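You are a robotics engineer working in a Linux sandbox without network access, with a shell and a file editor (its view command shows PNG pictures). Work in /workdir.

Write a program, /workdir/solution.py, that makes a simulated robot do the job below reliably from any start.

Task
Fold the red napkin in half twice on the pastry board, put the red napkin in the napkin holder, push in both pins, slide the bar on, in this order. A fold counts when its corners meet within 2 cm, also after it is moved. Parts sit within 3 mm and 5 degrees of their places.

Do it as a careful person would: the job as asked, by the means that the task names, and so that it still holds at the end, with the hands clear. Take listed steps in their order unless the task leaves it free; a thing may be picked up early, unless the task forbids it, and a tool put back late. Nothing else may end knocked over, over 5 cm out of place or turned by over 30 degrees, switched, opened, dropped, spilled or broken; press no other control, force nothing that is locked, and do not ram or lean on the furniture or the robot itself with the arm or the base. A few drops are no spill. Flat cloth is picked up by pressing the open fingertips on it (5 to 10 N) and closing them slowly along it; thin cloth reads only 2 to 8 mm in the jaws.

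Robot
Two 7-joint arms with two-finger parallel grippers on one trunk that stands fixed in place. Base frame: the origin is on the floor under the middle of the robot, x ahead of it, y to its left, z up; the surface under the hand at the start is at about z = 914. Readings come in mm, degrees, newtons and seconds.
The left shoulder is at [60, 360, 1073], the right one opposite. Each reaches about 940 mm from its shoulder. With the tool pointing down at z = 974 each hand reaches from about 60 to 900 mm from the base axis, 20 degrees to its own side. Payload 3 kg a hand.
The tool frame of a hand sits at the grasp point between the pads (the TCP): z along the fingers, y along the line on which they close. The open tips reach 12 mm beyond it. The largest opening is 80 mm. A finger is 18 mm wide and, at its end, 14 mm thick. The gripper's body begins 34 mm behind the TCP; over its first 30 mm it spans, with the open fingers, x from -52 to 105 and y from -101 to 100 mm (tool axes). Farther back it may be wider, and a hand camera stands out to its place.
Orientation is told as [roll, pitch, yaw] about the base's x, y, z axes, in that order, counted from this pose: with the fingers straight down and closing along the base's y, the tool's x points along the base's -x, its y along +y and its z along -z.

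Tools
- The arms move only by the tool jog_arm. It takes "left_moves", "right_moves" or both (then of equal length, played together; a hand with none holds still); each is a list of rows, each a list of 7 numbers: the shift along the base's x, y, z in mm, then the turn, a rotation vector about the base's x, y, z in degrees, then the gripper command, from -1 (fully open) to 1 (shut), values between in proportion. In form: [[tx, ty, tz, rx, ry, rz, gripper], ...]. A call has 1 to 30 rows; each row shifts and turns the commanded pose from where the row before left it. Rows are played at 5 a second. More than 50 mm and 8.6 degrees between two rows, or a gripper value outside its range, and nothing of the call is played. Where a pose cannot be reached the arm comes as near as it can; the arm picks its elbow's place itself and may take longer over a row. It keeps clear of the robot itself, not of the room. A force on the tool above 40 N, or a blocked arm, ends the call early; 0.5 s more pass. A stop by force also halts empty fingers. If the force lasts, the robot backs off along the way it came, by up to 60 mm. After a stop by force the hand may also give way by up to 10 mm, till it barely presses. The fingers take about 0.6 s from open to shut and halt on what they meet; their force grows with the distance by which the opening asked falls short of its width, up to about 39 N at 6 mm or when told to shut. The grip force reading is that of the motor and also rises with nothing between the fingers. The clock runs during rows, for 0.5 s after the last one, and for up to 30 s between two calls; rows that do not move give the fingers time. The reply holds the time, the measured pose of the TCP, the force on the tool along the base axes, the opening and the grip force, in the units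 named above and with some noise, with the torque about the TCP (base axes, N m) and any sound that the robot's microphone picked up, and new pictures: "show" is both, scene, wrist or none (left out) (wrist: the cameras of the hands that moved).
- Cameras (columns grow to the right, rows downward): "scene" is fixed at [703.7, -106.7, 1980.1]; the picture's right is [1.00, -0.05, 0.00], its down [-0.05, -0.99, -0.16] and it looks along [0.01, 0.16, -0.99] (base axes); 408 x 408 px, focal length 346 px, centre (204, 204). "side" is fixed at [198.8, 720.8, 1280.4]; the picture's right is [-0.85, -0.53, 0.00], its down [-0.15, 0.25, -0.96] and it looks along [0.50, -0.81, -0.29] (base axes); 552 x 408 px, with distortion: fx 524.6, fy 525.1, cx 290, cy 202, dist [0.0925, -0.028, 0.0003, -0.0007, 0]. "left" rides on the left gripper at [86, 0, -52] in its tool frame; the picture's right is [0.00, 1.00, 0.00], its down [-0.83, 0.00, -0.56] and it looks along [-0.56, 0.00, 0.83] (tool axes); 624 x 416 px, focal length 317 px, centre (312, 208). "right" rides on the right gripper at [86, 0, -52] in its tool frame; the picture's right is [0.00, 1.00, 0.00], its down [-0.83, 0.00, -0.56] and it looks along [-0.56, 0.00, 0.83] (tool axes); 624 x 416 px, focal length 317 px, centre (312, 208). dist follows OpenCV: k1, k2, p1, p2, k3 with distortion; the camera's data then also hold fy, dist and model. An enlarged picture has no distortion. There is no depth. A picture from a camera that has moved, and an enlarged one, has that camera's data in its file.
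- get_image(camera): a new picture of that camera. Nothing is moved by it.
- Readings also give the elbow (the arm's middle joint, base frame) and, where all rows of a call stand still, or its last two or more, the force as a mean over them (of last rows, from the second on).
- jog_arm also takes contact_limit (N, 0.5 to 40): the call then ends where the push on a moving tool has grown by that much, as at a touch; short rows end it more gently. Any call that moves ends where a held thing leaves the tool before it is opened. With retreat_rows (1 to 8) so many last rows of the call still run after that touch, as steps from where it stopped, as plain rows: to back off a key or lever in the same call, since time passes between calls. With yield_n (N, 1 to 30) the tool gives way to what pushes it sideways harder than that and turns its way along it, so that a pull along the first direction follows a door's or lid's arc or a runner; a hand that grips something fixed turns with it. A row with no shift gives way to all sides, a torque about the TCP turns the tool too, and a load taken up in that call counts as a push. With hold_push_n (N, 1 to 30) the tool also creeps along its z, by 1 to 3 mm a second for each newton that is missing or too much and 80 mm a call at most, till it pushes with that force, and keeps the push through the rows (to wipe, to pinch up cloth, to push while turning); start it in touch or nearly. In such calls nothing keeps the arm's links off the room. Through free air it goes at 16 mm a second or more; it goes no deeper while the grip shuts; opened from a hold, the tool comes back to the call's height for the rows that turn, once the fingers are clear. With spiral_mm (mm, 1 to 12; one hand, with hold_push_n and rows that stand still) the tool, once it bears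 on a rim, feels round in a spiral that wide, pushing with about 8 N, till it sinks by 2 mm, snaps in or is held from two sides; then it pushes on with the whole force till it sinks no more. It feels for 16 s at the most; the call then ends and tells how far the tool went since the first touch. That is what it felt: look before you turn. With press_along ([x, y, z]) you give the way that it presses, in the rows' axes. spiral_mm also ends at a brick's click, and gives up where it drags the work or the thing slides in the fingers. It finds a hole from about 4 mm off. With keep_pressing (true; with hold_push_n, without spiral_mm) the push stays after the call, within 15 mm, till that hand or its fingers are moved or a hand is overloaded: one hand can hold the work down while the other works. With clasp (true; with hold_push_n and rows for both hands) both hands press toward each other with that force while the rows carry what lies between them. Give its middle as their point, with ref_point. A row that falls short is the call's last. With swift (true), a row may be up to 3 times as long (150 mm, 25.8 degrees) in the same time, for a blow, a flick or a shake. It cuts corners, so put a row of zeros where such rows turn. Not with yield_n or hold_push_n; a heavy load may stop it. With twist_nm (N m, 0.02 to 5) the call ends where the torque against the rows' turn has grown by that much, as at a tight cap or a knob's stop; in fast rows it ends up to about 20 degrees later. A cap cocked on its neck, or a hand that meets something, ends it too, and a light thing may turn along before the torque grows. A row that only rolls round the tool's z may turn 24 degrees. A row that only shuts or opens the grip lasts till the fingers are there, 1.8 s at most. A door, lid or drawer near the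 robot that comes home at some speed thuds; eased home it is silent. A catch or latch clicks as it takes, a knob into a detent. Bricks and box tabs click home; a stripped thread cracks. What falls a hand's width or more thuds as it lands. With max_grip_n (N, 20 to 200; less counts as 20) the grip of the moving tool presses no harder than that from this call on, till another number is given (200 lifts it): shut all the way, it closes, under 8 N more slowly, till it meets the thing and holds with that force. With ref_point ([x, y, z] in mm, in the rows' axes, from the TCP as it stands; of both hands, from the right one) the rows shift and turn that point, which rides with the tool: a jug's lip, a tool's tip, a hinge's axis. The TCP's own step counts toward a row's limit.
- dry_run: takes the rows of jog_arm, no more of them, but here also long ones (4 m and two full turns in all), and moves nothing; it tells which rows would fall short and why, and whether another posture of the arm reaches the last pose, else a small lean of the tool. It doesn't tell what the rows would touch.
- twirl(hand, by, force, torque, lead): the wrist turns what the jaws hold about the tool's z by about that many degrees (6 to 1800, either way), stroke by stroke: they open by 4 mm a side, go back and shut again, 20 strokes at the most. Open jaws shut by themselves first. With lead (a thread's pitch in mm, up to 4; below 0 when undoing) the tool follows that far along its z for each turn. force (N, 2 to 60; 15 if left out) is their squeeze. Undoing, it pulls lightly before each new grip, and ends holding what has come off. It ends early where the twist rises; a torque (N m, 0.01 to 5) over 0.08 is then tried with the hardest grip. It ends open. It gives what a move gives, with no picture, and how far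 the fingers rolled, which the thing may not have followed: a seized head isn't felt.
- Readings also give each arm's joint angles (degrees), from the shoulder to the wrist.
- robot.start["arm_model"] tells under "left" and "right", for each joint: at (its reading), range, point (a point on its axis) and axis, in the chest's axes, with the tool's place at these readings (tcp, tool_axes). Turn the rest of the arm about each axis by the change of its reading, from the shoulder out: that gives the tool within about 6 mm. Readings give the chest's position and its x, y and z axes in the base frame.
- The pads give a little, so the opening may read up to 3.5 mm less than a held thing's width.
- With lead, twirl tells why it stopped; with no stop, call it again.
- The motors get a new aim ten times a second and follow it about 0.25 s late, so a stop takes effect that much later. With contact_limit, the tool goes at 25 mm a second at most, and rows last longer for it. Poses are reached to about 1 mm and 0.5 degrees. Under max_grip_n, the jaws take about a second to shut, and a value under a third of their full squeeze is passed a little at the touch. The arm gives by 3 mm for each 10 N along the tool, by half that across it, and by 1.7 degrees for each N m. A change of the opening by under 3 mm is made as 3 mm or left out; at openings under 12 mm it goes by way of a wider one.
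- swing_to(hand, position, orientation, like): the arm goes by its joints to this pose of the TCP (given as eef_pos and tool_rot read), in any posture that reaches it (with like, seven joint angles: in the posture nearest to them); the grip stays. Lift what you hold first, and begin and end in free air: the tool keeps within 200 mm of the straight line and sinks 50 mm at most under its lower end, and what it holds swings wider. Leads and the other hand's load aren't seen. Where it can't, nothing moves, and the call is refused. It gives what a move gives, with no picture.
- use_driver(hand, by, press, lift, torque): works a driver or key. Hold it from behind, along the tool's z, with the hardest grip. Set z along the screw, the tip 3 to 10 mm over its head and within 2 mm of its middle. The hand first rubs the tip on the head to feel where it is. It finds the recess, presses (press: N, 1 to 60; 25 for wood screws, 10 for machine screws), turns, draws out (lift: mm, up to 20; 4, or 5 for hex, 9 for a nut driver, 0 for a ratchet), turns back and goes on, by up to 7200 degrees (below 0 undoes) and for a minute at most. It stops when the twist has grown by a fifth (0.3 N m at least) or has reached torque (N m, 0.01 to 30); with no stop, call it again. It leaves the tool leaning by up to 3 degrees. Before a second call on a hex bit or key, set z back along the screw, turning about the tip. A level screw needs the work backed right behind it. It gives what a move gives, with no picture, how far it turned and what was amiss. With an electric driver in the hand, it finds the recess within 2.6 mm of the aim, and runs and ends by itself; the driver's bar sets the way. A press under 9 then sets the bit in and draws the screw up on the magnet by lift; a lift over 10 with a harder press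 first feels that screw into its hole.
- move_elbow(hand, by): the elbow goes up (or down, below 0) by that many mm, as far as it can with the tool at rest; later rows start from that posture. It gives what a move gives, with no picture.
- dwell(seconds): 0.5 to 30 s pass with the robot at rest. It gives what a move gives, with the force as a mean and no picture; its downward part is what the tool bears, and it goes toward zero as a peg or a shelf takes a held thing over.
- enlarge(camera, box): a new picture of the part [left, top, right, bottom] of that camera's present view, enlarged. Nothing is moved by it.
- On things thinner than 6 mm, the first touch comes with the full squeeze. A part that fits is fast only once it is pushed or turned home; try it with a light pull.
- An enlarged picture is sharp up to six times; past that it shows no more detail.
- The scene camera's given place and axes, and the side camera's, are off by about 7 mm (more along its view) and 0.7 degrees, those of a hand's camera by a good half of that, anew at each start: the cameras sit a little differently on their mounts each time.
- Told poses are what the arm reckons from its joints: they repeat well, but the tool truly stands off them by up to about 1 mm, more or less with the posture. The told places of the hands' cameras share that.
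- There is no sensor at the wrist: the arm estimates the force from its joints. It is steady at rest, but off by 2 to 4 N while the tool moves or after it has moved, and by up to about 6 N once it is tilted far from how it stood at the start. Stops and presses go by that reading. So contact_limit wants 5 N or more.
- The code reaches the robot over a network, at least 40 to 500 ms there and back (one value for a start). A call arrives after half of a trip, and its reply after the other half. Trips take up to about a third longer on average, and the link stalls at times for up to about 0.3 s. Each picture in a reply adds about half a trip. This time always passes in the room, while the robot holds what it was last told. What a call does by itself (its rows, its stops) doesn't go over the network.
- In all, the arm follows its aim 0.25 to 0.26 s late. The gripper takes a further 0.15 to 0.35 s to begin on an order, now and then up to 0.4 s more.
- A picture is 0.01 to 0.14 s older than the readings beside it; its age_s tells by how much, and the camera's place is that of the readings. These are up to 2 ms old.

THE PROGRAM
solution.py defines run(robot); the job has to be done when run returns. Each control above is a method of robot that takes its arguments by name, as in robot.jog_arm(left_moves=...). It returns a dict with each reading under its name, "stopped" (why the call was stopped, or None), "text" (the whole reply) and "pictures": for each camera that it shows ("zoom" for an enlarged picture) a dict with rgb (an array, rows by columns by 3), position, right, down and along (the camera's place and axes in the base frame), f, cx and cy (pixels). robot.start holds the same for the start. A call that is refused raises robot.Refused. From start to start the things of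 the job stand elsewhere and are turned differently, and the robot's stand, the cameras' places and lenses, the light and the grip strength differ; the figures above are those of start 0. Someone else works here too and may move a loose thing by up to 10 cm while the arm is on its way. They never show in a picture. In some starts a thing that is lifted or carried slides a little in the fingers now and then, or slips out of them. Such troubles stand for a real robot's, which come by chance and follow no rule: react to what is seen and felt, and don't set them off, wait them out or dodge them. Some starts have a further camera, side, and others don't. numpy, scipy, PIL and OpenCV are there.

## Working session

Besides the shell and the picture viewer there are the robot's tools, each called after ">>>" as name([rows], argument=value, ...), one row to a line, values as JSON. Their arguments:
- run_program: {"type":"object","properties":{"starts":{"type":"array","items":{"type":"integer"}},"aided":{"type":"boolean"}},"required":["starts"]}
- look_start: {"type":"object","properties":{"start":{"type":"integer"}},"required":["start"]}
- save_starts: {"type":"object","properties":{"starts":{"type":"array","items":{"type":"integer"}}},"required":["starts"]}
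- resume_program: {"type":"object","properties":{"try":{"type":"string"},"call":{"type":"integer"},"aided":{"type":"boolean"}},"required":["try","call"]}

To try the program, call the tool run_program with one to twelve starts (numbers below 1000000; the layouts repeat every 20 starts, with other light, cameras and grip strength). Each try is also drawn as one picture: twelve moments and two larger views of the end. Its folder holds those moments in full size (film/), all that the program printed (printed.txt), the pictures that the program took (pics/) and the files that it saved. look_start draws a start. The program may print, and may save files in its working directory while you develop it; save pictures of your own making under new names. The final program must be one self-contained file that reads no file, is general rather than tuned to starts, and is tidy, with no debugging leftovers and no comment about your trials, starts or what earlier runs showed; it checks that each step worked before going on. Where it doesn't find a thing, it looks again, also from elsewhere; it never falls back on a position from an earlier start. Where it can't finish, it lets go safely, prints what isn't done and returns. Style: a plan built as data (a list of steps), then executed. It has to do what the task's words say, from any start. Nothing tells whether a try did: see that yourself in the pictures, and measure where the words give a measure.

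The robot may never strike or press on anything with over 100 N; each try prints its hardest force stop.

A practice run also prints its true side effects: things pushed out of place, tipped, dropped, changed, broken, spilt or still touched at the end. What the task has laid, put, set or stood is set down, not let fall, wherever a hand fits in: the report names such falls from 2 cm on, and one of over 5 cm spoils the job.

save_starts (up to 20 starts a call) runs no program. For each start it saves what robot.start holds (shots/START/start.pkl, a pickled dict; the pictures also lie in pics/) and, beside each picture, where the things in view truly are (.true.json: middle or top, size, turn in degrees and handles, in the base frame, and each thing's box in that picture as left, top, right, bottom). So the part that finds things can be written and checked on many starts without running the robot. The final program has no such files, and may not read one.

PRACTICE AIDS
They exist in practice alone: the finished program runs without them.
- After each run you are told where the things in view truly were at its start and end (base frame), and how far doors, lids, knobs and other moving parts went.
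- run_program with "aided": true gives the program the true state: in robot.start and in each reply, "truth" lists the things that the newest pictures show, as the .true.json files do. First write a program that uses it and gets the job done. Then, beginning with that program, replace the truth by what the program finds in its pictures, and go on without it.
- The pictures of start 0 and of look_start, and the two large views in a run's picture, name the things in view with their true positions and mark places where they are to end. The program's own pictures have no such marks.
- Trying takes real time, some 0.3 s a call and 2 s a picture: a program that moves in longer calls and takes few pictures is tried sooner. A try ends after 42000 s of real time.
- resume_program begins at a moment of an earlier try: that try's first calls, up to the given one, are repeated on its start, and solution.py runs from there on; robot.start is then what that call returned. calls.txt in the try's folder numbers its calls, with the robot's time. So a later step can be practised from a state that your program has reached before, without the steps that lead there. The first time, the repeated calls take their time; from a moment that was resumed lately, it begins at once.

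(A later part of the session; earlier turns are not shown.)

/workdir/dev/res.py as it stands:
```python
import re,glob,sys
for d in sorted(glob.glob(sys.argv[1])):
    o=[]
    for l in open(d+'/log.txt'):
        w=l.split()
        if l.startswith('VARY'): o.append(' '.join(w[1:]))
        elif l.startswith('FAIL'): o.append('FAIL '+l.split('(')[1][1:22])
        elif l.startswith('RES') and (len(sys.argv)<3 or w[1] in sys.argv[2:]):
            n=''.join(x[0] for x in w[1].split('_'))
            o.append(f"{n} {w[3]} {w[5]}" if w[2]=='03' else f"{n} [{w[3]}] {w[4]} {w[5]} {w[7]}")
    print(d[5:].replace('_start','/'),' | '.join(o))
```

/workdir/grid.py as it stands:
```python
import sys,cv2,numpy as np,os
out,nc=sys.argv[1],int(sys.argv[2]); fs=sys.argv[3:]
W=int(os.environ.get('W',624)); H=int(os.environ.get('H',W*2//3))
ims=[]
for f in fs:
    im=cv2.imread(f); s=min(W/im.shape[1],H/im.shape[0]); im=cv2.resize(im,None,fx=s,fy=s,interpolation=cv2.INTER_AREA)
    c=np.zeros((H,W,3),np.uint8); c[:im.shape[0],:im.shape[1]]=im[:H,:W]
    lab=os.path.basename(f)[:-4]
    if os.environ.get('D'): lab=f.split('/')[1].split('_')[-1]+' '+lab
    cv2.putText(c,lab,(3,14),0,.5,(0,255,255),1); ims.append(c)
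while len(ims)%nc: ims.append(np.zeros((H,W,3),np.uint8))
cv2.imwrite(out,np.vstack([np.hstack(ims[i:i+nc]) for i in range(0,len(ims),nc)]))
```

>>> run_program(starts=[40,41,46,66,54,52,42,48,44,45,50,56], aided=true)

```text
start 40: the program ran to its end; ended at 111 s after 71 calls; force stops 0; side effects: none; picture: runs/039_start40/film.png
truly, at the start (base frame, mm): red napkin middle [755.0, 17.0, 927.0], its own corners [[606.0, 157.0, 915.0], [612.0, -124.0, 915.0], [905.0, -128.0, 927.0], [900.0, 166.0, 927.0]], 97% lying open; pastry board top [809.0, 14.0, 926.0], turned -89.0 degrees; napkin holder top [690.0, -300.0, 922.0], turned 0.0 degrees; weight bar middle [666.0, 314.0, 923.0], turned -3.0 degrees; brass pin middle [647.0, 370.0, 946.0], turned -92.0 degrees; brass pin middle [697.0, 368.0, 946.0], turned -92.0 degrees; napkin holder middle [690.0, -300.0, 927.0], turned 0.0 degrees; bottle stopper middle [661.0, 253.0, 924.0], turned -174.0 degrees; pin block middle [672.0, 369.0, 924.0], turned -2.0 degrees
truly, at the end (base frame, mm): red napkin middle [695.0, -307.0, 924.0], its own corners [[770.0, -240.0, 926.0], [769.0, -243.0, 923.0], [768.0, -252.0, 923.0], [769.0, -239.0, 927.0]], 26% lying open; pastry board top [806.0, 2.0, 926.0], turned -88.0 degrees; napkin holder top [690.0, -306.0, 922.0], turned 0.0 degrees; weight bar middle [666.0, 314.0, 923.0], turned -3.0 degrees; brass pin middle [647.0, 370.0, 946.0], turned -92.0 degrees; brass pin middle [697.0, 368.0, 946.0], turned -92.0 degrees; napkin holder middle [690.0, -306.0, 927.0], turned 0.0 degrees; pin block middle [672.0, 369.0, 924.0], turned -2.0 degrees; bottle stopper middle [661.0, 253.0, 924.0], turned -174.0 degrees; cutlery drawer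 middle [736.0, -255.0, 786.0], slid to 0.0 (shut 0.0, open 380.0); towel drawer middle [737.0, 172.0, 787.0], slid to 0.0 (shut 0.0, open 380.0); pastry board middle [806.0, 2.0, 920.0], turned -88.0 degrees; tea towel middle [960.0, 501.0, 917.0], its own corners [[793.0, 615.0, 915.0], [795.0, 611.0, 917.0], [802.0, 612.0, 918.0], [807.0, 612.0, 920.0]], 27% lying open
truly, parts that move: cutlery drawer slides from 0 (shut) to 380 (open) mm: 0 at the start, 0 to 0 on the way, 0 at the end; towel drawer slides from 0 (shut) to 380 (open) mm: 0 at the start, 0 to 0 on the way, 0 at the end; wrap drawer slides from 0 (shut) to 380 (open) mm: 0 at the start, 0 to 0 on the way, 0 at the end
Done.

start 41: the program ran to its end; ended at 92 s after 73 calls; force stops 0; side effects: none; picture: runs/039_start41/film.png
truly, at the start (base frame, mm): red napkin middle [717.0, -50.0, 925.0], its own corners [[574.0, 98.0, 915.0], [568.0, -184.0, 915.0], [860.0, -201.0, 927.0], [869.0, 93.0, 927.0]], 97% lying open; pastry board top [807.0, -32.0, 926.0], turned -87.0 degrees; napkin holder top [690.0, -350.0, 922.0], turned 0.0 degrees; weight bar middle [697.0, 270.0, 923.0], turned 7.0 degrees; brass pin middle [674.0, 371.0, 946.0], turned -110.0 degrees; brass pin middle [721.0, 354.0, 946.0], turned -110.0 degrees; bottle stopper middle [661.0, 203.0, 924.0], turned -174.0 degrees; pin block middle [697.0, 363.0, 924.0], turned -20.0 degrees; napkin holder middle [690.0, -350.0, 927.0], turned 0.0 degrees; pastry board middle [807.0, -32.0, 920.0], turned -87.0 degrees
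truly, at the end (base frame, mm): red napkin middle [692.0, -358.0, 924.0], its own corners [[763.0, -285.0, 925.0], [760.0, -287.0, 924.0], [765.0, -291.0, 923.0], [765.0, -288.0, 926.0]], 25% lying open; pastry board top [807.0, -32.0, 926.0], turned -87.0 degrees; napkin holder top [690.0, -358.0, 922.0], turned 0.0 degrees; weight bar middle [697.0, 270.0, 923.0], turned 7.0 degrees; brass pin middle [674.0, 371.0, 946.0], turned -110.0 degrees; brass pin middle [721.0, 354.0, 946.0], turned -110.0 degrees; napkin holder middle [690.0, -358.0, 927.0], turned 0.0 degrees; pin block middle [697.0, 363.0, 924.0], turned -20.0 degrees; bottle stopper middle [661.0, 203.0, 924.0], turned -174.0 degrees; cutlery drawer middle [736.0, -305.0, 786.0], slid to 0.0 (shut 0.0, open 380.0); wrap drawer middle [740.0, 477.0, 789.0], slid to 0.0 (shut 0.0, open 380.0); towel drawer middle [737.0, 122.0, 787.0], slid to 0.0 (shut 0.0, open 380.0); tea towel middle [960.0, 451.0, 917.0], its own corners [[793.0, 565.0, 915.0], [795.0, 561.0, 917.0], [802.0, 562.0, 918.0], [807.0, 562.0, 920.0]], 27% lying open; pastry board middle [807.0, -32.0, 920.0], turned -87.0 degrees
truly, parts that move: cutlery drawer slides from 0 (shut) to 380 (open) mm: 0 at the start, 0 to 0 on the way, 0 at the end; towel drawer slides from 0 (shut) to 380 (open) mm: 0 at the start, 0 to 0 on the way, 0 at the end; wrap drawer slides from 0 (shut) to 380 (open) mm: 0 at the start, 0 to 0 on the way, 0 at the end
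Done.

start 46: the program ran to its end; ended at 118 s after 84 calls; force stops 0; side effects: none; picture: runs/039_start46/film.png
truly, at the start (base frame, mm): red napkin middle [724.0, -9.0, 926.0], its own corners [[575.0, 132.0, 915.0], [579.0, -149.0, 915.0], [873.0, -154.0, 927.0], [870.0, 140.0, 927.0]], 97% lying open; pastry board top [807.0, -38.0, 926.0], turned -90.0 degrees; napkin holder top [690.0, -350.0, 922.0], turned 0.0 degrees; weight bar middle [669.0, 257.0, 923.0], turned 4.0 degrees; brass pin middle [705.0, 327.0, 946.0], turned -57.0 degrees; brass pin middle [747.0, 354.0, 946.0], turned -57.0 degrees; bottle stopper middle [661.0, 203.0, 924.0], turned -174.0 degrees; napkin holder middle [690.0, -350.0, 927.0], turned 0.0 degrees; pin block middle [726.0, 341.0, 924.0], turned 33.0 degrees; pastry board middle [807.0, -38.0, 920.0], turned -90.0 degrees; cutlery drawer middle [736.0, -305.0, 786.0], slid to 0.0 (shut 0.0, open 380.0); towel drawer middle [737.0, 122.0, 787.0], slid to 0.0 (shut 0.0, open 380.0)
truly, at the end (base frame, mm): red napkin middle [699.0, -364.0, 925.0], its own corners [[769.0, -291.0, 925.0], [763.0, -291.0, 924.0], [773.0, -299.0, 923.0], [770.0, -292.0, 926.0]], 25% lying open; pastry board top [807.0, -38.0, 926.0], turned -90.0 degrees; napkin holder top [690.0, -360.0, 922.0], turned 0.0 degrees; weight bar middle [669.0, 257.0, 923.0], turned 4.0 degrees; brass pin middle [705.0, 327.0, 946.0], turned -57.0 degrees; brass pin middle [747.0, 354.0, 946.0], turned -57.0 degrees; napkin holder middle [690.0, -360.0, 927.0], turned 0.0 degrees; pin block middle [726.0, 341.0, 924.0], turned 33.0 degrees; bottle stopper middle [661.0, 203.0, 924.0], turned -174.0 degrees; cutlery drawer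 middle [736.0, -305.0, 786.0], slid to 0.0 (shut 0.0, open 380.0); wrap drawer middle [740.0, 477.0, 789.0], slid to 0.0 (shut 0.0, open 380.0); towel drawer middle [737.0, 122.0, 787.0], slid to 0.0 (shut 0.0, open 380.0); tea towel middle [960.0, 451.0, 917.0], its own corners [[793.0, 565.0, 915.0], [795.0, 561.0, 917.0], [802.0, 562.0, 918.0], [807.0, 562.0, 920.0]], 27% lying open; pastry board middle [807.0, -38.0, 920.0], turned -90.0 degrees
truly, parts that move: cutlery drawer slides from 0 (shut) to 380 (open) mm: 0 at the start, 0 to 0 on the way, 0 at the end; towel drawer slides from 0 (shut) to 380 (open) mm: 0 at the start, 0 to 0 on the way, 0 at the end; wrap drawer slides from 0 (shut) to 380 (open) mm: 0 at the start, 0 to 0 on the way, 0 at the end
Done.

start 66: the program ran to its end; ended at 124 s after 74 calls; force stops 0; side effects: none; picture: runs/039_start66/film.png
truly, at the start (base frame, mm): red napkin middle [724.0, -9.0, 926.0], its own corners [[575.0, 132.0, 915.0], [580.0, -149.0, 915.0], [873.0, -154.0, 927.0], [870.0, 140.0, 927.0]], 97% lying open; pastry board top [807.0, -38.0, 926.0], turned -90.0 degrees; napkin holder top [690.0, -350.0, 922.0], turned 0.0 degrees; weight bar middle [669.0, 257.0, 923.0], turned 4.0 degrees; brass pin middle [705.0, 327.0, 946.0], turned -57.0 degrees; brass pin middle [747.0, 355.0, 946.0], turned -57.0 degrees; napkin holder middle [690.0, -350.0, 927.0], turned 0.0 degrees; bottle stopper middle [661.0, 204.0, 924.0], turned -174.0 degrees; pin block middle [726.0, 341.0, 924.0], turned 33.0 degrees
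truly, at the end (base frame, mm): red napkin middle [692.0, -359.0, 924.0], its own corners [[764.0, -288.0, 925.0], [761.0, -289.0, 924.0], [767.0, -293.0, 923.0], [764.0, -288.0, 926.0]], 25% lying open; pastry board top [805.0, -45.0, 926.0], turned -89.0 degrees; napkin holder top [690.0, -358.0, 922.0], turned 0.0 degrees; weight bar middle [669.0, 257.0, 923.0], turned 4.0 degrees; brass pin middle [705.0, 327.0, 946.0], turned -57.0 degrees; brass pin middle [747.0, 355.0, 946.0], turned -57.0 degrees; napkin holder middle [690.0, -358.0, 927.0], turned 0.0 degrees; pin block middle [726.0, 341.0, 924.0], turned 33.0 degrees; bottle stopper middle [661.0, 204.0, 924.0], turned -174.0 degrees; cutlery drawer middle [736.0, -305.0, 786.0], slid to 0.0 (shut 0.0, open 380.0); wrap drawer middle [740.0, 477.0, 789.0], slid to 0.0 (shut 0.0, open 380.0); towel drawer middle [737.0, 122.0, 787.0], slid to 0.0 (shut 0.0, open 380.0); pastry board middle [805.0, -45.0, 920.0], turned -89.0 degrees; tea towel middle [960.0, 452.0, 917.0], its own corners [[793.0, 566.0, 915.0], [795.0, 561.0, 917.0], [802.0, 562.0, 918.0], [806.0, 562.0, 920.0]], 27% lying open
truly, parts that move: cutlery drawer slides from 0 (shut) to 380 (open) mm: 0 at the start, 0 to 0 on the way, 0 at the end; towel drawer slides from 0 (shut) to 380 (open) mm: 0 at the start, 0 to 0 on the way, 0 at the end; wrap drawer slides from 0 (shut) to 380 (open) mm: 0 at the start, 0 to 0 on the way, 0 at the end
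Done.

start 54: the program ran to its end; ended at 105 s after 82 calls; force stops 0; side effects: none; picture: runs/039_start54/film.png
truly, at the start (base frame, mm): red napkin middle [747.0, -16.0, 926.0], its own corners [[592.0, 119.0, 915.0], [615.0, -165.0, 915.0], [903.0, -152.0, 927.0], [886.0, 140.0, 927.0]], 96% lying open; pastry board top [817.0, -31.0, 926.0], turned -89.0 degrees; napkin holder top [690.0, -350.0, 922.0], turned 0.0 degrees; weight bar middle [666.0, 273.0, 923.0], turned 1.0 degrees; brass pin middle [682.0, 367.0, 946.0], turned -108.0 degrees; brass pin middle [730.0, 351.0, 946.0], turned -108.0 degrees; napkin holder middle [690.0, -350.0, 927.0], turned 0.0 degrees; pin block middle [706.0, 359.0, 924.0], turned -18.0 degrees; bottle stopper middle [661.0, 203.0, 924.0], turned -174.0 degrees; pastry board middle [817.0, -31.0, 920.0], turned -89.0 degrees; cutlery drawer middle [736.0, -305.0, 786.0], slid to 0.0 (shut 0.0, open 380.0)
truly, at the end (base frame, mm): red napkin middle [699.0, -353.0, 924.0], its own corners [[767.0, -278.0, 925.0], [763.0, -279.0, 924.0], [771.0, -286.0, 923.0], [770.0, -281.0, 926.0]], 26% lying open; pastry board top [817.0, -31.0, 926.0], turned -89.0 degrees; napkin holder top [690.0, -350.0, 922.0], turned 0.0 degrees; weight bar middle [666.0, 273.0, 923.0], turned 1.0 degrees; brass pin middle [682.0, 367.0, 946.0], turned -108.0 degrees; brass pin middle [730.0, 351.0, 946.0], turned -108.0 degrees; napkin holder middle [690.0, -350.0, 927.0], turned 0.0 degrees; pin block middle [706.0, 359.0, 924.0], turned -18.0 degrees; bottle stopper middle [661.0, 203.0, 924.0], turned -174.0 degrees; cutlery drawer middle [736.0, -305.0, 786.0], slid to 0.0 (shut 0.0, open 380.0);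 wrap drawer middle [740.0, 477.0, 789.0], slid to 0.0 (shut 0.0, open 380.0); towel drawer middle [737.0, 122.0, 787.0], slid to 0.0 (shut 0.0, open 380.0); tea towel middle [960.0, 451.0, 917.0], its own corners [[793.0, 565.0, 915.0], [795.0, 561.0, 917.0], [802.0, 562.0, 918.0], [807.0, 562.0, 920.0]], 27% lying open; pastry board middle [817.0, -31.0, 920.0], turned -89.0 degrees
truly, parts that move: cutlery drawer slides from 0 (shut) to 380 (open) mm: 0 at the start, 0 to 0 on the way, 0 at the end; towel drawer slides from 0 (shut) to 380 (open) mm: 0 at the start, 0 to 0 on the way, 0 at the end; wrap drawer slides from 0 (shut) to 380 (open) mm: 0 at the start, 0 to 0 on the way, 0 at the end
Done.

start 52: the program ran to its end; ended at 128 s after 83 calls; force stops 0; side effects: none; picture: runs/039_start52/film.png
truly, at the start (base frame, mm): red napkin middle [731.0, 40.0, 927.0], its own corners [[583.0, 181.0, 915.0], [587.0, -100.0, 915.0], [880.0, -105.0, 927.0], [877.0, 189.0, 927.0]], 97% lying open; pastry board top [786.0, 19.0, 926.0], turned -88.0 degrees; napkin holder top [690.0, -300.0, 922.0], turned 0.0 degrees; weight bar middle [778.0, 369.0, 923.0], turned -91.0 degrees; brass pin middle [672.0, 322.0, 946.0], turned -58.0 degrees; brass pin middle [714.0, 348.0, 946.0], turned -58.0 degrees; bottle stopper middle [661.0, 253.0, 924.0], turned -174.0 degrees; napkin holder middle [690.0, -300.0, 927.0], turned 0.0 degrees; pin block middle [693.0, 335.0, 924.0], turned 32.0 degrees
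truly, at the end (base frame, mm): red napkin middle [700.0, -308.0, 925.0], its own corners [[769.0, -234.0, 925.0], [763.0, -234.0, 924.0], [775.0, -243.0, 923.0], [771.0, -236.0, 926.0]], 25% lying open; pastry board top [784.0, 8.0, 926.0], turned -87.0 degrees; napkin holder top [690.0, -305.0, 922.0], turned 0.0 degrees; weight bar middle [778.0, 369.0, 923.0], turned -91.0 degrees; brass pin middle [672.0, 322.0, 946.0], turned -58.0 degrees; brass pin middle [714.0, 348.0, 946.0], turned -58.0 degrees; napkin holder middle [690.0, -305.0, 927.0], turned 0.0 degrees; pin block middle [693.0, 335.0, 924.0], turned 32.0 degrees; bottle stopper middle [661.0, 253.0, 924.0], turned -174.0 degrees; cutlery drawer middle [736.0, -255.0, 786.0], slid to 0.0 (shut 0.0, open 380.0); towel drawer middle [737.0, 172.0, 787.0], slid to 0.0 (shut 0.0, open 380.0); wrap drawer middle [740.0, 527.0, 789.0], slid to 0.0 (shut 0.0, open 380.0); pastry board middle [784.0, 8.0, 920.0], turned -87.0 degrees; tea towel middle [960.0, 501.0, 917.0], its own corners [[793.0, 615.0, 915.0], [795.0, 611.0, 917.0], [802.0, 612.0, 918.0], [807.0, 612.0, 920.0]], 27% lying open
truly, parts that move: cutlery drawer slides from 0 (shut) to 380 (open) mm: 0 at the start, 0 to 0 on the way, 0 at the end; towel drawer slides from 0 (shut) to 380 (open) mm: 0 at the start, 0 to 0 on the way, 0 at the end; wrap drawer slides from 0 (shut) to 380 (open) mm: 0 at the start, 0 to 0 on the way, 0 at the end
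Done.

start 42: the program ran to its end; ended at 131 s after 82 calls; force stops 0; side effects: none; picture: runs/039_start42/film.png
truly, at the start (base frame, mm): red napkin middle [750.0, 35.0, 927.0], its own corners [[593.0, 166.0, 915.0], [612.0, -114.0, 927.0], [908.0, -101.0, 927.0], [887.0, 192.0, 926.0]], 97% lying open; pastry board top [792.0, 6.0, 926.0], turned -91.0 degrees; napkin holder top [690.0, -300.0, 922.0], turned 0.0 degrees; weight bar middle [701.0, 310.0, 923.0], turned 5.0 degrees; brass pin middle [705.0, 397.0, 946.0], turned -71.0 degrees; brass pin middle [752.0, 413.0, 946.0], turned -71.0 degrees; napkin holder middle [690.0, -300.0, 927.0], turned 0.0 degrees; pastry board middle [792.0, 6.0, 920.0], turned -91.0 degrees; bottle stopper middle [661.0, 253.0, 924.0], turned -174.0 degrees; cutlery drawer middle [736.0, -255.0, 786.0], slid to 0.0 (shut 0.0, open 380.0)
truly, at the end (base frame, mm): red napkin middle [693.0, -315.0, 925.0], its own corners [[756.0, -234.0, 923.0], [749.0, -233.0, 923.0], [770.0, -253.0, 923.0], [768.0, -249.0, 925.0]], 28% lying open; pastry board top [791.0, 0.0, 926.0], turned -90.0 degrees; napkin holder top [691.0, -312.0, 922.0], turned 0.0 degrees; weight bar middle [701.0, 310.0, 923.0], turned 5.0 degrees; brass pin middle [705.0, 397.0, 946.0], turned -71.0 degrees; brass pin middle [752.0, 413.0, 946.0], turned -71.0 degrees; napkin holder middle [691.0, -312.0, 927.0], turned 0.0 degrees; bottle stopper middle [661.0, 253.0, 924.0], turned -174.0 degrees; pin block middle [728.0, 405.0, 924.0], turned 19.0 degrees; cutlery drawer middle [736.0, -255.0, 786.0], slid to 0.0 (shut 0.0, open 380.0); towel drawer middle [737.0, 172.0, 787.0], slid to 0.0 (shut 0.0, open 380.0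); wrap drawer middle [740.0, 527.0, 789.0], slid to 0.0 (shut 0.0, open 380.0); pastry board middle [791.0, 0.0, 920.0], turned -90.0 degrees; tea towel middle [960.0, 501.0, 917.0], its own corners [[793.0, 615.0, 915.0], [795.0, 611.0, 917.0], [802.0, 612.0, 918.0], [807.0, 612.0, 920.0]], 27% lying open
truly, parts that move: cutlery drawer slides from 0 (shut) to 380 (open) mm: 0 at the start, 0 to 0 on the way, 0 at the end; towel drawer slides from 0 (shut) to 380 (open) mm: 0 at the start, 0 to 0 on the way, 0 at the end; wrap drawer slides from 0 (shut) to 380 (open) mm: 0 at the start, 0 to 0 on the way, 0 at the end
Done.

start 48: the program ran to its end; ended at 146 s after 91 calls; force stops 0; side effects: none; picture: runs/039_start48/film.png
truly, at the start (base frame, mm): red napkin middle [757.0, 6.0, 927.0], its own corners [[610.0, 152.0, 927.0], [606.0, -129.0, 924.0], [901.0, -144.0, 927.0], [908.0, 149.0, 927.0]], 98% lying open; pastry board top [794.0, 11.0, 926.0], turned -88.0 degrees; napkin holder top [690.0, -300.0, 922.0], turned 0.0 degrees; weight bar middle [708.0, 317.0, 923.0], turned 4.0 degrees; brass pin middle [576.0, 423.0, 946.0], turned -117.0 degrees; brass pin middle [621.0, 401.0, 946.0], turned -117.0 degrees; bottle stopper middle [661.0, 253.0, 924.0], turned -174.0 degrees; pin block middle [598.0, 412.0, 924.0], turned -27.0 degrees; napkin holder middle [690.0, -300.0, 927.0], turned 0.0 degrees; pastry board middle [794.0, 11.0, 920.0], turned -88.0 degrees; cutlery drawer middle [736.0, -255.0, 786.0], slid to 0.0 (shut 0.0, open 380.0)
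truly, at the end (base frame, mm): red napkin middle [700.0, -301.0, 924.0], its own corners [[771.0, -229.0, 925.0], [770.0, -232.0, 924.0], [777.0, -237.0, 923.0], [772.0, -231.0, 925.0]], 25% lying open; pastry board top [793.0, 2.0, 926.0], turned -87.0 degrees; napkin holder top [690.0, -300.0, 922.0], turned 0.0 degrees; weight bar middle [708.0, 317.0, 923.0], turned 4.0 degrees; brass pin middle [576.0, 423.0, 946.0], turned -117.0 degrees; brass pin middle [621.0, 401.0, 946.0], turned -117.0 degrees; napkin holder middle [690.0, -300.0, 927.0], turned 0.0 degrees; pin block middle [598.0, 412.0, 924.0], turned -27.0 degrees; bottle stopper middle [661.0, 253.0, 924.0], turned -174.0 degrees; cutlery drawer middle [736.0, -255.0, 786.0], slid to 0.0 (shut 0.0, open 380.0); towel drawer middle [737.0, 172.0, 787.0], slid to 0.0 (shut 0.0, open 380.0); wrap drawer middle [740.0, 527.0, 789.0], slid to 0.0 (shut 0.0, open 380.0); pastry board middle [793.0, 2.0, 920.0], turned -87.0 degrees; tea towel middle [960.0, 501.0, 917.0], its own corners [[793.0, 615.0, 915.0], [795.0, 611.0, 917.0], [802.0, 612.0, 918.0], [807.0, 612.0, 920.0]], 27% lying open
truly, parts that move: cutlery drawer slides from 0 (shut) to 380 (open) mm: 0 at the start, 0 to 0 on the way, 0 at the end; towel drawer slides from 0 (shut) to 380 (open) mm: 0 at the start, 0 to 0 on the way, 0 at the end; wrap drawer slides from 0 (shut) to 380 (open) mm: 0 at the start, 0 to 0 on the way, 0 at the end
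put the napkin in the holder: stopped in row 4 (right hand): the held thing left the tool; the commanded pose is now the measured one
Done.

start 44: the program ran to its end; ended at 106 s after 81 calls; force stops 0; side effects: none; picture: runs/039_start44/film.png
truly, at the start (base frame, mm): red napkin middle [714.0, 8.0, 928.0], its own corners [[561.0, 148.0, 927.0], [568.0, -133.0, 927.0], [864.0, -136.0, 926.0], [859.0, 158.0, 927.0]], 98% lying open; pastry board top [716.0, 43.0, 926.0], turned -91.0 degrees; napkin holder top [690.0, -300.0, 922.0], turned 0.0 degrees; weight bar middle [689.0, 304.0, 923.0], turned 2.0 degrees; brass pin middle [613.0, 409.0, 946.0], turned -127.0 degrees; brass pin middle [654.0, 379.0, 946.0], turned -127.0 degrees; bottle stopper middle [661.0, 253.0, 924.0], turned -174.0 degrees; pin block middle [634.0, 394.0, 924.0], turned -37.0 degrees; napkin holder middle [690.0, -300.0, 927.0], turned 0.0 degrees; pastry board middle [716.0, 43.0, 920.0], turned -91.0 degrees; towel drawer middle [737.0, 172.0, 787.0], slid to 0.0 (shut 0.0, open 380.0); cutlery drawer middle [736.0, -255.0, 786.0], slid to 0.0 (shut 0.0, open 380.0)
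truly, at the end (base frame, mm): red napkin middle [697.0, -310.0, 924.0], its own corners [[768.0, -238.0, 925.0], [766.0, -240.0, 924.0], [770.0, -242.0, 923.0], [768.0, -238.0, 926.0]], 27% lying open; pastry board top [715.0, 38.0, 926.0], turned -90.0 degrees; napkin holder top [690.0, -308.0, 922.0], turned 0.0 degrees; weight bar middle [689.0, 304.0, 923.0], turned 2.0 degrees; brass pin middle [613.0, 409.0, 946.0], turned -127.0 degrees; brass pin middle [654.0, 379.0, 946.0], turned -127.0 degrees; napkin holder middle [690.0, -308.0, 927.0], turned 0.0 degrees; pin block middle [634.0, 394.0, 924.0], turned -37.0 degrees; bottle stopper middle [661.0, 253.0, 924.0], turned -174.0 degrees; cutlery drawer middle [736.0, -255.0, 786.0], slid to 0.0 (shut 0.0, open 380.0); pastry board middle [715.0, 38.0, 920.0], turned -90.0 degrees; towel drawer middle [737.0, 172.0, 787.0], slid to 0.0 (shut 0.0, open 380.0); wrap drawer middle [740.0, 527.0, 789.0], slid to 0.0 (shut 0.0, open 380.0); tea towel middle [960.0, 501.0, 917.0], its own corners [[793.0, 615.0, 915.0], [795.0, 611.0, 917.0], [802.0, 612.0, 918.0], [807.0, 612.0, 920.0]], 27% lying open
truly, parts that move: towel drawer slides from 0 (shut) to 380 (open) mm: 0 at the start, 0 to 0 on the way, 0 at the end; cutlery drawer slides from 0 (shut) to 380 (open) mm: 0 at the start, 0 to 0 on the way, 0 at the end; wrap drawer slides from 0 (shut) to 380 (open) mm: 0 at the start, 0 to 0 on the way, 0 at the end
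Done.

start 45: the program ran to its end; ended at 131 s after 80 calls; force stops 0; side effects: none; picture: runs/039_start45/film.png
truly, at the start (base frame, mm): red napkin middle [722.0, 29.0, 928.0], its own corners [[573.0, 172.0, 927.0], [573.0, -108.0, 927.0], [869.0, -119.0, 927.0], [871.0, 175.0, 927.0]], 96% lying open; pastry board top [730.0, 24.0, 926.0], turned -93.0 degrees; napkin holder top [690.0, -300.0, 922.0], turned 0.0 degrees; weight bar middle [722.0, 313.0, 923.0], turned 5.0 degrees; brass pin middle [602.0, 401.0, 946.0], turned -60.0 degrees; brass pin middle [646.0, 426.0, 946.0], turned -60.0 degrees; bottle stopper middle [661.0, 253.0, 924.0], turned -174.0 degrees; pin block middle [624.0, 414.0, 924.0], turned 30.0 degrees; napkin holder middle [690.0, -300.0, 927.0], turned 0.0 degrees; pastry board middle [730.0, 24.0, 920.0], turned -93.0 degrees
truly, at the end (base frame, mm): red napkin middle [697.0, -313.0, 924.0], its own corners [[769.0, -241.0, 925.0], [766.0, -243.0, 924.0], [770.0, -246.0, 923.0], [769.0, -241.0, 926.0]], 27% lying open; pastry board top [729.0, 20.0, 926.0], turned -93.0 degrees; napkin holder top [690.0, -309.0, 922.0], turned 0.0 degrees; weight bar middle [722.0, 313.0, 923.0], turned 5.0 degrees; brass pin middle [602.0, 401.0, 946.0], turned -60.0 degrees; brass pin middle [646.0, 426.0, 946.0], turned -60.0 degrees; napkin holder middle [690.0, -309.0, 927.0], turned 0.0 degrees; pin block middle [624.0, 414.0, 924.0], turned 30.0 degrees; bottle stopper middle [661.0, 253.0, 924.0], turned -174.0 degrees; cutlery drawer middle [736.0, -255.0, 786.0], slid to 0.0 (shut 0.0, open 380.0); towel drawer middle [737.0, 172.0, 787.0], slid to 0.0 (shut 0.0, open 380.0); pastry board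 middle [729.0, 20.0, 920.0], turned -93.0 degrees; wrap drawer middle [740.0, 527.0, 789.0], slid to 0.0 (shut 0.0, open 380.0); tea towel middle [960.0, 501.0, 917.0], its own corners [[793.0, 615.0, 915.0], [795.0, 611.0, 917.0], [802.0, 612.0, 918.0], [807.0, 612.0, 920.0]], 27% lying open
truly, parts that move: cutlery drawer slides from 0 (shut) to 380 (open) mm: 0 at the start, 0 to 0 on the way, 0 at the end; towel drawer slides from 0 (shut) to 380 (open) mm: 0 at the start, 0 to 0 on the way, 0 at the end; wrap drawer slides from 0 (shut) to 380 (open) mm: 0 at the start, 0 to 0 on the way, 0 at the end
Done.

start 50: the program ran to its end; ended at 129 s after 101 calls; force stops 0; side effects: none; picture: runs/039_start50/film.png
truly, at the start (base frame, mm): red napkin middle [727.0, 42.0, 928.0], its own corners [[573.0, 181.0, 927.0], [582.0, -100.0, 927.0], [879.0, -100.0, 927.0], [871.0, 193.0, 927.0]], 98% lying open; pastry board top [730.0, 17.0, 926.0], turned -88.0 degrees; napkin holder top [690.0, -300.0, 922.0], turned 0.0 degrees; weight bar middle [749.0, 328.0, 923.0], turned 0.0 degrees; brass pin middle [622.0, 393.0, 946.0], turned -83.0 degrees; brass pin middle [671.0, 399.0, 946.0], turned -83.0 degrees; pin block middle [647.0, 396.0, 924.0], turned 7.0 degrees; bottle stopper middle [661.0, 254.0, 924.0], turned -174.0 degrees; pastry board middle [730.0, 17.0, 920.0], turned -88.0 degrees; wrap drawer middle [740.0, 527.0, 789.0], slid to 0.0 (shut 0.0, open 380.0); napkin holder middle [690.0, -300.0, 927.0], turned 0.0 degrees; towel drawer middle [737.0, 172.0, 787.0], slid to 0.0 (shut 0.0, open 380.0)
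truly, at the end (base frame, mm): red napkin middle [652.0, -50.0, 928.0], its own corners [[720.0, 26.0, 929.0], [716.0, 24.0, 928.0], [724.0, 19.0, 927.0], [722.0, 21.0, 930.0]], 26% lying open; pastry board top [729.0, 16.0, 926.0], turned -88.0 degrees; napkin holder top [690.0, -300.0, 922.0], turned 0.0 degrees; weight bar middle [749.0, 328.0, 923.0], turned 0.0 degrees; brass pin middle [622.0, 393.0, 946.0], turned -83.0 degrees; brass pin middle [671.0, 399.0, 946.0], turned -83.0 degrees; pin block middle [647.0, 396.0, 924.0], turned 7.0 degrees; bottle stopper middle [661.0, 254.0, 924.0], turned -174.0 degrees; napkin holder middle [690.0, -300.0, 927.0], turned 0.0 degrees; pastry board middle [729.0, 16.0, 920.0], turned -88.0 degrees; cutlery drawer middle [736.0, -255.0, 786.0], slid to 0.0 (shut 0.0, open 380.0); towel drawer middle [737.0, 172.0, 787.0], slid to 0.0 (shut 0.0, open 380.0); wrap drawer middle [740.0, 527.0, 789.0], slid to 0.0 (shut 0.0, open 380.0); tea towel middle [960.0, 502.0, 917.0], its own corners [[793.0, 616.0, 915.0], [795.0, 611.0, 917.0], [802.0, 612.0, 918.0], [806.0, 612.0, 920.0]], 27% lying open
truly, parts that move: wrap drawer slides from 0 (shut) to 380 (open) mm: 0 at the start, 0 to 0 on the way, 0 at the end; towel drawer slides from 0 (shut) to 380 (open) mm: 0 at the start, 0 to 0 on the way, 0 at the end; cutlery drawer slides from 0 (shut) to 380 (open) mm: 0 at the start, 0 to 0 on the way, 0 at the end
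put the napkin in the holder: the right hand holds nothing
put the napkin in the holder: the right hand holds nothing
put the napkin in the holder: stopped in row 4 (right hand): the held thing left the tool; the commanded pose is now the measured one
Not done: put the napkin in the holder; centre the napkin in the holder

start 56: the program ran to its end; ended at 104 s after 80 calls; force stops 0; side effects: none; picture: runs/039_start56/film.png
truly, at the start (base frame, mm): red napkin middle [745.0, 10.0, 927.0], its own corners [[586.0, 139.0, 915.0], [609.0, -141.0, 927.0], [905.0, -123.0, 927.0], [879.0, 169.0, 927.0]], 97% lying open; pastry board top [787.0, 7.0, 926.0], turned -89.0 degrees; napkin holder top [690.0, -300.0, 922.0], turned 0.0 degrees; weight bar middle [672.0, 322.0, 923.0], turned 6.0 degrees; brass pin middle [706.0, 423.0, 946.0], turned -108.0 degrees; brass pin middle [754.0, 407.0, 946.0], turned -108.0 degrees; napkin holder middle [690.0, -300.0, 927.0], turned 0.0 degrees; bottle stopper middle [661.0, 253.0, 924.0], turned -174.0 degrees; pin block middle [730.0, 415.0, 924.0], turned -18.0 degrees; pastry board middle [787.0, 7.0, 920.0], turned -89.0 degrees; cutlery drawer middle [736.0, -255.0, 786.0], slid to 0.0 (shut 0.0, open 380.0)
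truly, at the end (base frame, mm): red napkin middle [700.0, -310.0, 925.0], its own corners [[768.0, -235.0, 925.0], [762.0, -235.0, 923.0], [775.0, -246.0, 923.0], [771.0, -238.0, 926.0]], 26% lying open; pastry board top [786.0, 0.0, 926.0], turned -88.0 degrees; napkin holder top [690.0, -307.0, 922.0], turned 0.0 degrees; weight bar middle [672.0, 322.0, 923.0], turned 6.0 degrees; brass pin middle [706.0, 423.0, 946.0], turned -108.0 degrees; brass pin middle [754.0, 407.0, 946.0], turned -108.0 degrees; napkin holder middle [690.0, -307.0, 927.0], turned 0.0 degrees; bottle stopper middle [661.0, 253.0, 924.0], turned -174.0 degrees; pin block middle [730.0, 415.0, 924.0], turned -18.0 degrees; cutlery drawer middle [736.0, -255.0, 786.0], slid to 0.0 (shut 0.0, open 380.0); towel drawer middle [737.0, 172.0, 787.0], slid to 0.0 (shut 0.0, open 380.0); pastry board middle [786.0, 0.0, 920.0], turned -88.0 degrees; tea towel middle [960.0, 501.0, 917.0], its own corners [[793.0, 615.0, 915.0], [795.0, 611.0, 917.0], [802.0, 612.0, 918.0], [807.0, 612.0, 920.0]], 27% lying open
truly, parts that move: cutlery drawer slides from 0 (shut) to 380 (open) mm: 0 at the start, 0 to 0 on the way, 0 at the end; towel drawer slides from 0 (shut) to 380 (open) mm: 0 at the start, 0 to 0 on the way, 0 at the end; wrap drawer slides from 0 (shut) to 380 (open) mm: 0 at the start, 0 to 0 on the way, 0 at the end
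Done.
```

```bash
cd /workdir && python3 dev/res.py 'runs/039*'; for d in runs/039*; do grep -h 'HELD c' $d/log.txt | head -1 | cut -c1-14 | tr '\n' ' '; done; D=1 W=300 python3 grid.py v/g.png 4 runs/039*/s_carry_napkin.png && echo ok
```

```text
039/40 fo -3,1,-1 -5,1,0 | fa [14] 3,12,3 3,9,0 3,13,4 | cn [14] 2,12,3 1,9,0 1,13,4
039/41 fo -4,2,0 -4,2,0 | fa [8] -2,7,2 -6,5,1 1,2,3 | cn [7] -2,6,2 -5,4,1 0,3,3
039/42 fo -4,1,0 -5,1,0 | fa [29] -15,18,0 -22,19,0 -4,8,1 | cn [29] -14,19,0 -21,20,0 -2,4,2 | cn [29] -14,19,0 -21,20,0 -2,4,2
039/44 fo -2,0,-1 -2,3,0 | fa [6] -2,4,2 -5,3,1 -2,4,3 | cn [5] -2,4,2 -5,2,1 -2,4,3 | cn [5] -2,4,2 -4,2,1 -2,4,3
039/45 fo -2,1,0 -3,2,0 | fa [5] -1,4,2 -4,3,1 -1,4,3 | cn [6] -1,4,2 -4,3,1 -1,5,3 | cn [6] -1,5,2 -4,3,1 -1,5,3
039/46 fo -3,2,0 -4,2,0 | fa [16] -5,11,2 -11,12,0 -5,11,3 | cn [13] -4,8,2 -10,8,1 -4,7,3 | cn [13] -4,8,2 -10,8,1 -3,7,3
039/48 fo -4,3,0 -4,3,0 | fa [11] -8,8,2 -9,6,1 -5,7,3 | FAIL stopped in row 4  | cn [11] -8,8,2 -9,6,1 -6,6,2 | cn [10] -6,8,2 -7,5,1 -5,6,2
039/50 fo -3,1,0 -4,3,0 | fa [10] -3,9,2 -8,6,1 -1,5,3 | FAIL the right hand holds  | cn [10] -4,8,2 -9,5,1 -2,3,3 | FAIL the right hand holds  | cn [9] -3,7,2 -8,5,1 -1,2,3 | FAIL stopped in row 4  | cn [9] -4,7,2 -8,5,1 -2,2,3
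039/52 fo -3,1,0 -4,1,0 | fa [17] -7,10,2 -13,11,1 -6,9,3 | cn [15] -6,9,2 -12,9,1 -4,7,3 | cn [15] -6,9,2 -12,9,1 -4,7,3
039/54 fo -3,1,-1 -5,2,0 | fa [11] -4,9,2 -8,8,1 -1,4,3 | cn [11] -4,8,2 -8,7,1 -2,5,3 | cn [11] -4,8,2 -8,7,1 -1,5,3
039/56 fo -5,1,0 -4,2,0 | fa [21] -8,15,2 -14,16,0 -6,14,2 | cn [17] -6,11,2 -12,12,0 -4,9,3 | cn [17] -7,11,2 -13,11,0 -4,8,3
039/66 fo -2,1,0 -4,2,0 | fa [7] -3,5,2 -6,4,1 -3,6,3 | cn [7] -3,5,2 -6,4,1 -3,5,3
HELD c [2.3] 0 HELD c [2.6] 0 HELD c [6.6] 0 HELD c [3.1] 0 HELD c [2.2] 0 HELD c [3.0] 0 HELD c [7.7] 0 HELD c [0.0] 0 HELD c [4.3] 0 HELD c [2.5] 0 HELD c [4.7] 0 HELD c [2.7] 0 ok
```

```bash
cd /workdir && for s in 42 56 52 46 40 45 44; do echo $s; sed -n '/ACT fold_again/,/RES/p' runs/039_start$s/log.txt | grep HELD | cut -c1-90; done; sed -n '/ACT carry/,$p' runs/039_start50/log.txt | grep '#\|napkin_rect' | cut -c1-100 | head -9;  sed -n '/ACT carry/,$p' runs/039_start46/log.txt | grep '#\|=\|holder' | cut -c1-130 | head -40; D=1 W=300 python3 grid.py v/g.png 4 $(for s in 42 56 45; do ls runs/039_start$s/s_p*.png | sed -n 5,7p; echo runs/039_start$s/s_fold_again.png; done) $(ls runs/039_start50/s_p*.png | sed -n 8,10p) $(ls runs/039_start48/s_p*.png | sed -n 8p) && echo ok
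```

```text
42
HELD f [2.6] 03 -7,3,0 12 -8,1,0 32 -2,63,0 z 1,1,1,1
HELD f [2.6] 03 -8,17,0 12 -17,24,0 32 -3,13,0 z 1,1,1,1
HELD f [2.6] 03 -12,10,-1 12 -22,18,0 32 -4,7,2 z 2,1,1,3
56
HELD f [2.7] 03 -4,2,-1 12 -1,19,0 32 1,67,1 z 1,1,1,2
HELD f [2.7] 03 -2,1,0 12 1,38,0 32 10,37,0 z 1,1,1,1
HELD f [2.7] 03 -2,1,0 12 -14,16,0 32 -6,14,2 z 3,1,1,3
52
HELD f [3.2] 03 -3,0,-1 12 -3,21,0 32 -3,73,1 z 1,1,1,2
HELD f [3.2] 03 -2,-1,0 12 -8,19,0 32 0,19,0 z 1,1,1,1
HELD f [3.2] 03 -1,1,-1 12 -13,11,1 32 -6,9,3 z 3,2,1,4
46
HELD f [3.0] 03 -3,1,-1 12 -1,23,0 32 2,72,1 z 1,1,1,2
HELD f [3.0] 03 -2,-4,0 12 -6,19,0 32 2,23,0 z 1,1,1,1
HELD f [3.0] 03 0,0,-1 12 -11,11,0 32 -5,10,3 z 3,1,1,4
40
HELD f [2.7] 03 -3,1,-1 12 -2,17,0 32 2,64,1 z 1,1,1,2
HELD f [2.7] 03 -1,-1,0 12 -11,10,0 32 19,19,0 z 1,1,1,1
HELD f [2.7] 03 0,-2,-1 12 2,9,0 32 3,13,4 z 4,1,1,5
45
HELD f [2.8] 03 -2,1,0 12 -1,17,0 32 4,68,0 z 1,1,1,1
HELD f [2.8] 03 -1,-1,0 12 -4,5,0 32 0,8,0 z 1,1,1,1
HELD f [2.8] 03 0,-1,-1 12 -5,4,1 32 -2,5,3 z 3,2,1,4
44
HELD f [3.1] 03 -2,1,-1 12 -2,16,0 32 -1,66,1 z 1,1,1,2
HELD f [3.1] 03 -1,-2,0 12 -5,3,0 32 -1,8,0 z 1,1,1,1
HELD f [3.1] 03 -1,-1,-1 12 -5,2,1 32 -2,4,3 z 3,2,1,4
  #55 t=73.6/11 | r 650.6,-149.6,996.7 r0,0,2 F-0.1,0.4,0.3 g30.0  
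  #56 t=74.8/7 | r 650.3,-150.3,945 r0,0,2 F0.1,1.8,1.3 g30.0  
  #57 t=75.8/13 | r 651.1,-150.1,941.6 r0,-0,2 F-1.6,-0.1,6.1 g29.8  
  #58 t=77.3/25 | r 651.2,-142.2,941.5 r0,-0,2 F0.5,0.7,5.7 g13.9  
  #59 t=78.1/17 | r 651.2,-141.5,941.6 r0,-0,2 F0.7,0.1,5.7 g13.9  
  #60 t=79.7/28 | r 650.8,-140.7,941.6 r0,-0,2 F0.6,1.5,3.9 g0.0  
  #63 t=80.7/11 | l 600.4,329.8,1090.2 r0,0,-90 F-0.3,-0.5,-0.1 g79.6  
  #64 t=81.5/9 | l 600.4,329.8,1090.2 r0,0,-90 F-0.4,-0.5,-0.1 g79.6  
  #65 t=82.7/16 | r 650.6,-140.9,941.4 r0,-0,2 F-0.1,-1.2,6.2 g29.8  
  #58 t=88.2/10 | r 721.1,-196.9,998.4 r-0,0,-2 F0.1,-0.7,0.3 g30.2  
  #59 t=89.4/8 | r 721.7,-196.3,946.1 r-0,0,-2 F-0.5,-1.1,-0.1 g30.2  
  #60 t=90.5/13 | r 721.8,-196.2,940.9 r0,0,-2 F-0.8,0.3,3.8 g30.2  
  #61 t=92.2/26 | r 722.6,-188.1,940.5 r-0,-0,-2 F-1,-2.3,2.2 g14.0  
  #62 t=93.1/15 | r 721.9,-187,940.6 r-0,-0,-2 F0.7,-2,2.2 g14.0  
  #63 t=94.3/19 | r 721.8,-186.7,940.7 r-0,-0,-2 F0.5,-1.4,2.8 g3.0  
  #65 t=96.1/20 | r 720.8,-212.2,977.7 r-0,-0,-2 F-0.4,0.4,-1.3 g3.0  
  #67 t=100.3/74 | r 688.5,-416.4,940.8 r0,-0,-0 F-0.9,0.7,0.2 g3.0  
  #69 t=102.1/23 | r 688.5,-415.8,941.2 r0,-0,0 F0.4,1,-0.7 g69.5  
  #70 t=103.3/8 | r 688.1,-417,991.1 r0,-0,0 F-0.9,-1.1,-1.5 g70.0  
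      T napkin holder 690,-360,922 y0.0
STEP centre the napkin in the holder call 71
ACT centred_in_holder
  #72 t=106.5/8 | l 598.6,330.4,1090.1 r0,0,-90 F0.4,0.5,-1.7 g80.0 | r 688.7,-398.3,1096.1 r-0,0,90 F0.9,0.2,-0.5 g80.0  
    view v073_centred_in_holder_r
    = find_holder [689,-362 yaw 0.0 210x210]
    = find_checks [682,-360.4 yaw -0.7 137x133]
GOAL centred_in_holder False [682,-360.4 yaw -0.7 137x133]
  #74 t=108.4/4 | l 598.4,330.5,1090.2 r0,0,-90 F-0.4,1.8,-0.5 g80.0 | r 681.5,-361.6,986.8 r0,0,90 F0.5,-0.9,-0.1 g80.0  
  #75 t=109.7/4 | r 681.5,-361.3,943.7 r0,-0,89 F-0.5,-1,0.9 g80.0  
  #76 t=111.0/12 | r 681.8,-361.3,936.8 r-0,-0,90 F-1.5,-0.4,3.3 g80.0  
  #77 t=111.8/15 | r 682.2,-361.3,936.6 r-0,0,89 F-3.3,-0.6,7.4 g80.0  
  #78 t=112.7/15 | r 682.3,-361.3,936.6 r-0,0,89 F-3.1,-0.5,7.6 g80.0  
  #79 t=113.6/14 | r 687.9,-362.7,936.6 r-0,-0,90 F-3.9,-0.1,8.9 g80.0  
  #80 t=114.5/11 | r 689.1,-362.7,936.7 r-0,0,90 F-3.3,0.6,6.2 g80.0  
  #81 t=115.5/10 | r 688.3,-363.8,982.6 r-0,0,90 F0,-0.2,-1.6 g80.0  
ACT centred_in_holder
  #83 t=117.3/4 | l 598.6,330.4,1090.2 r0,0,-90 F0.7,1.5,-1.7 g80.0 | r 688.5,-407.9,1096.2 r-0,-0,90 F0.1,-0.1,-1 g80.0  
    view v084_centred_in_holder_r
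    = find_holder [688.5,-362 yaw 0.0 210x210]
    = find_checks [687.8,-362.3 yaw -0.7 178x132]
GOAL centred_in_holder True [687.8,-362.3 yaw -0.7 178x132]
ok
```

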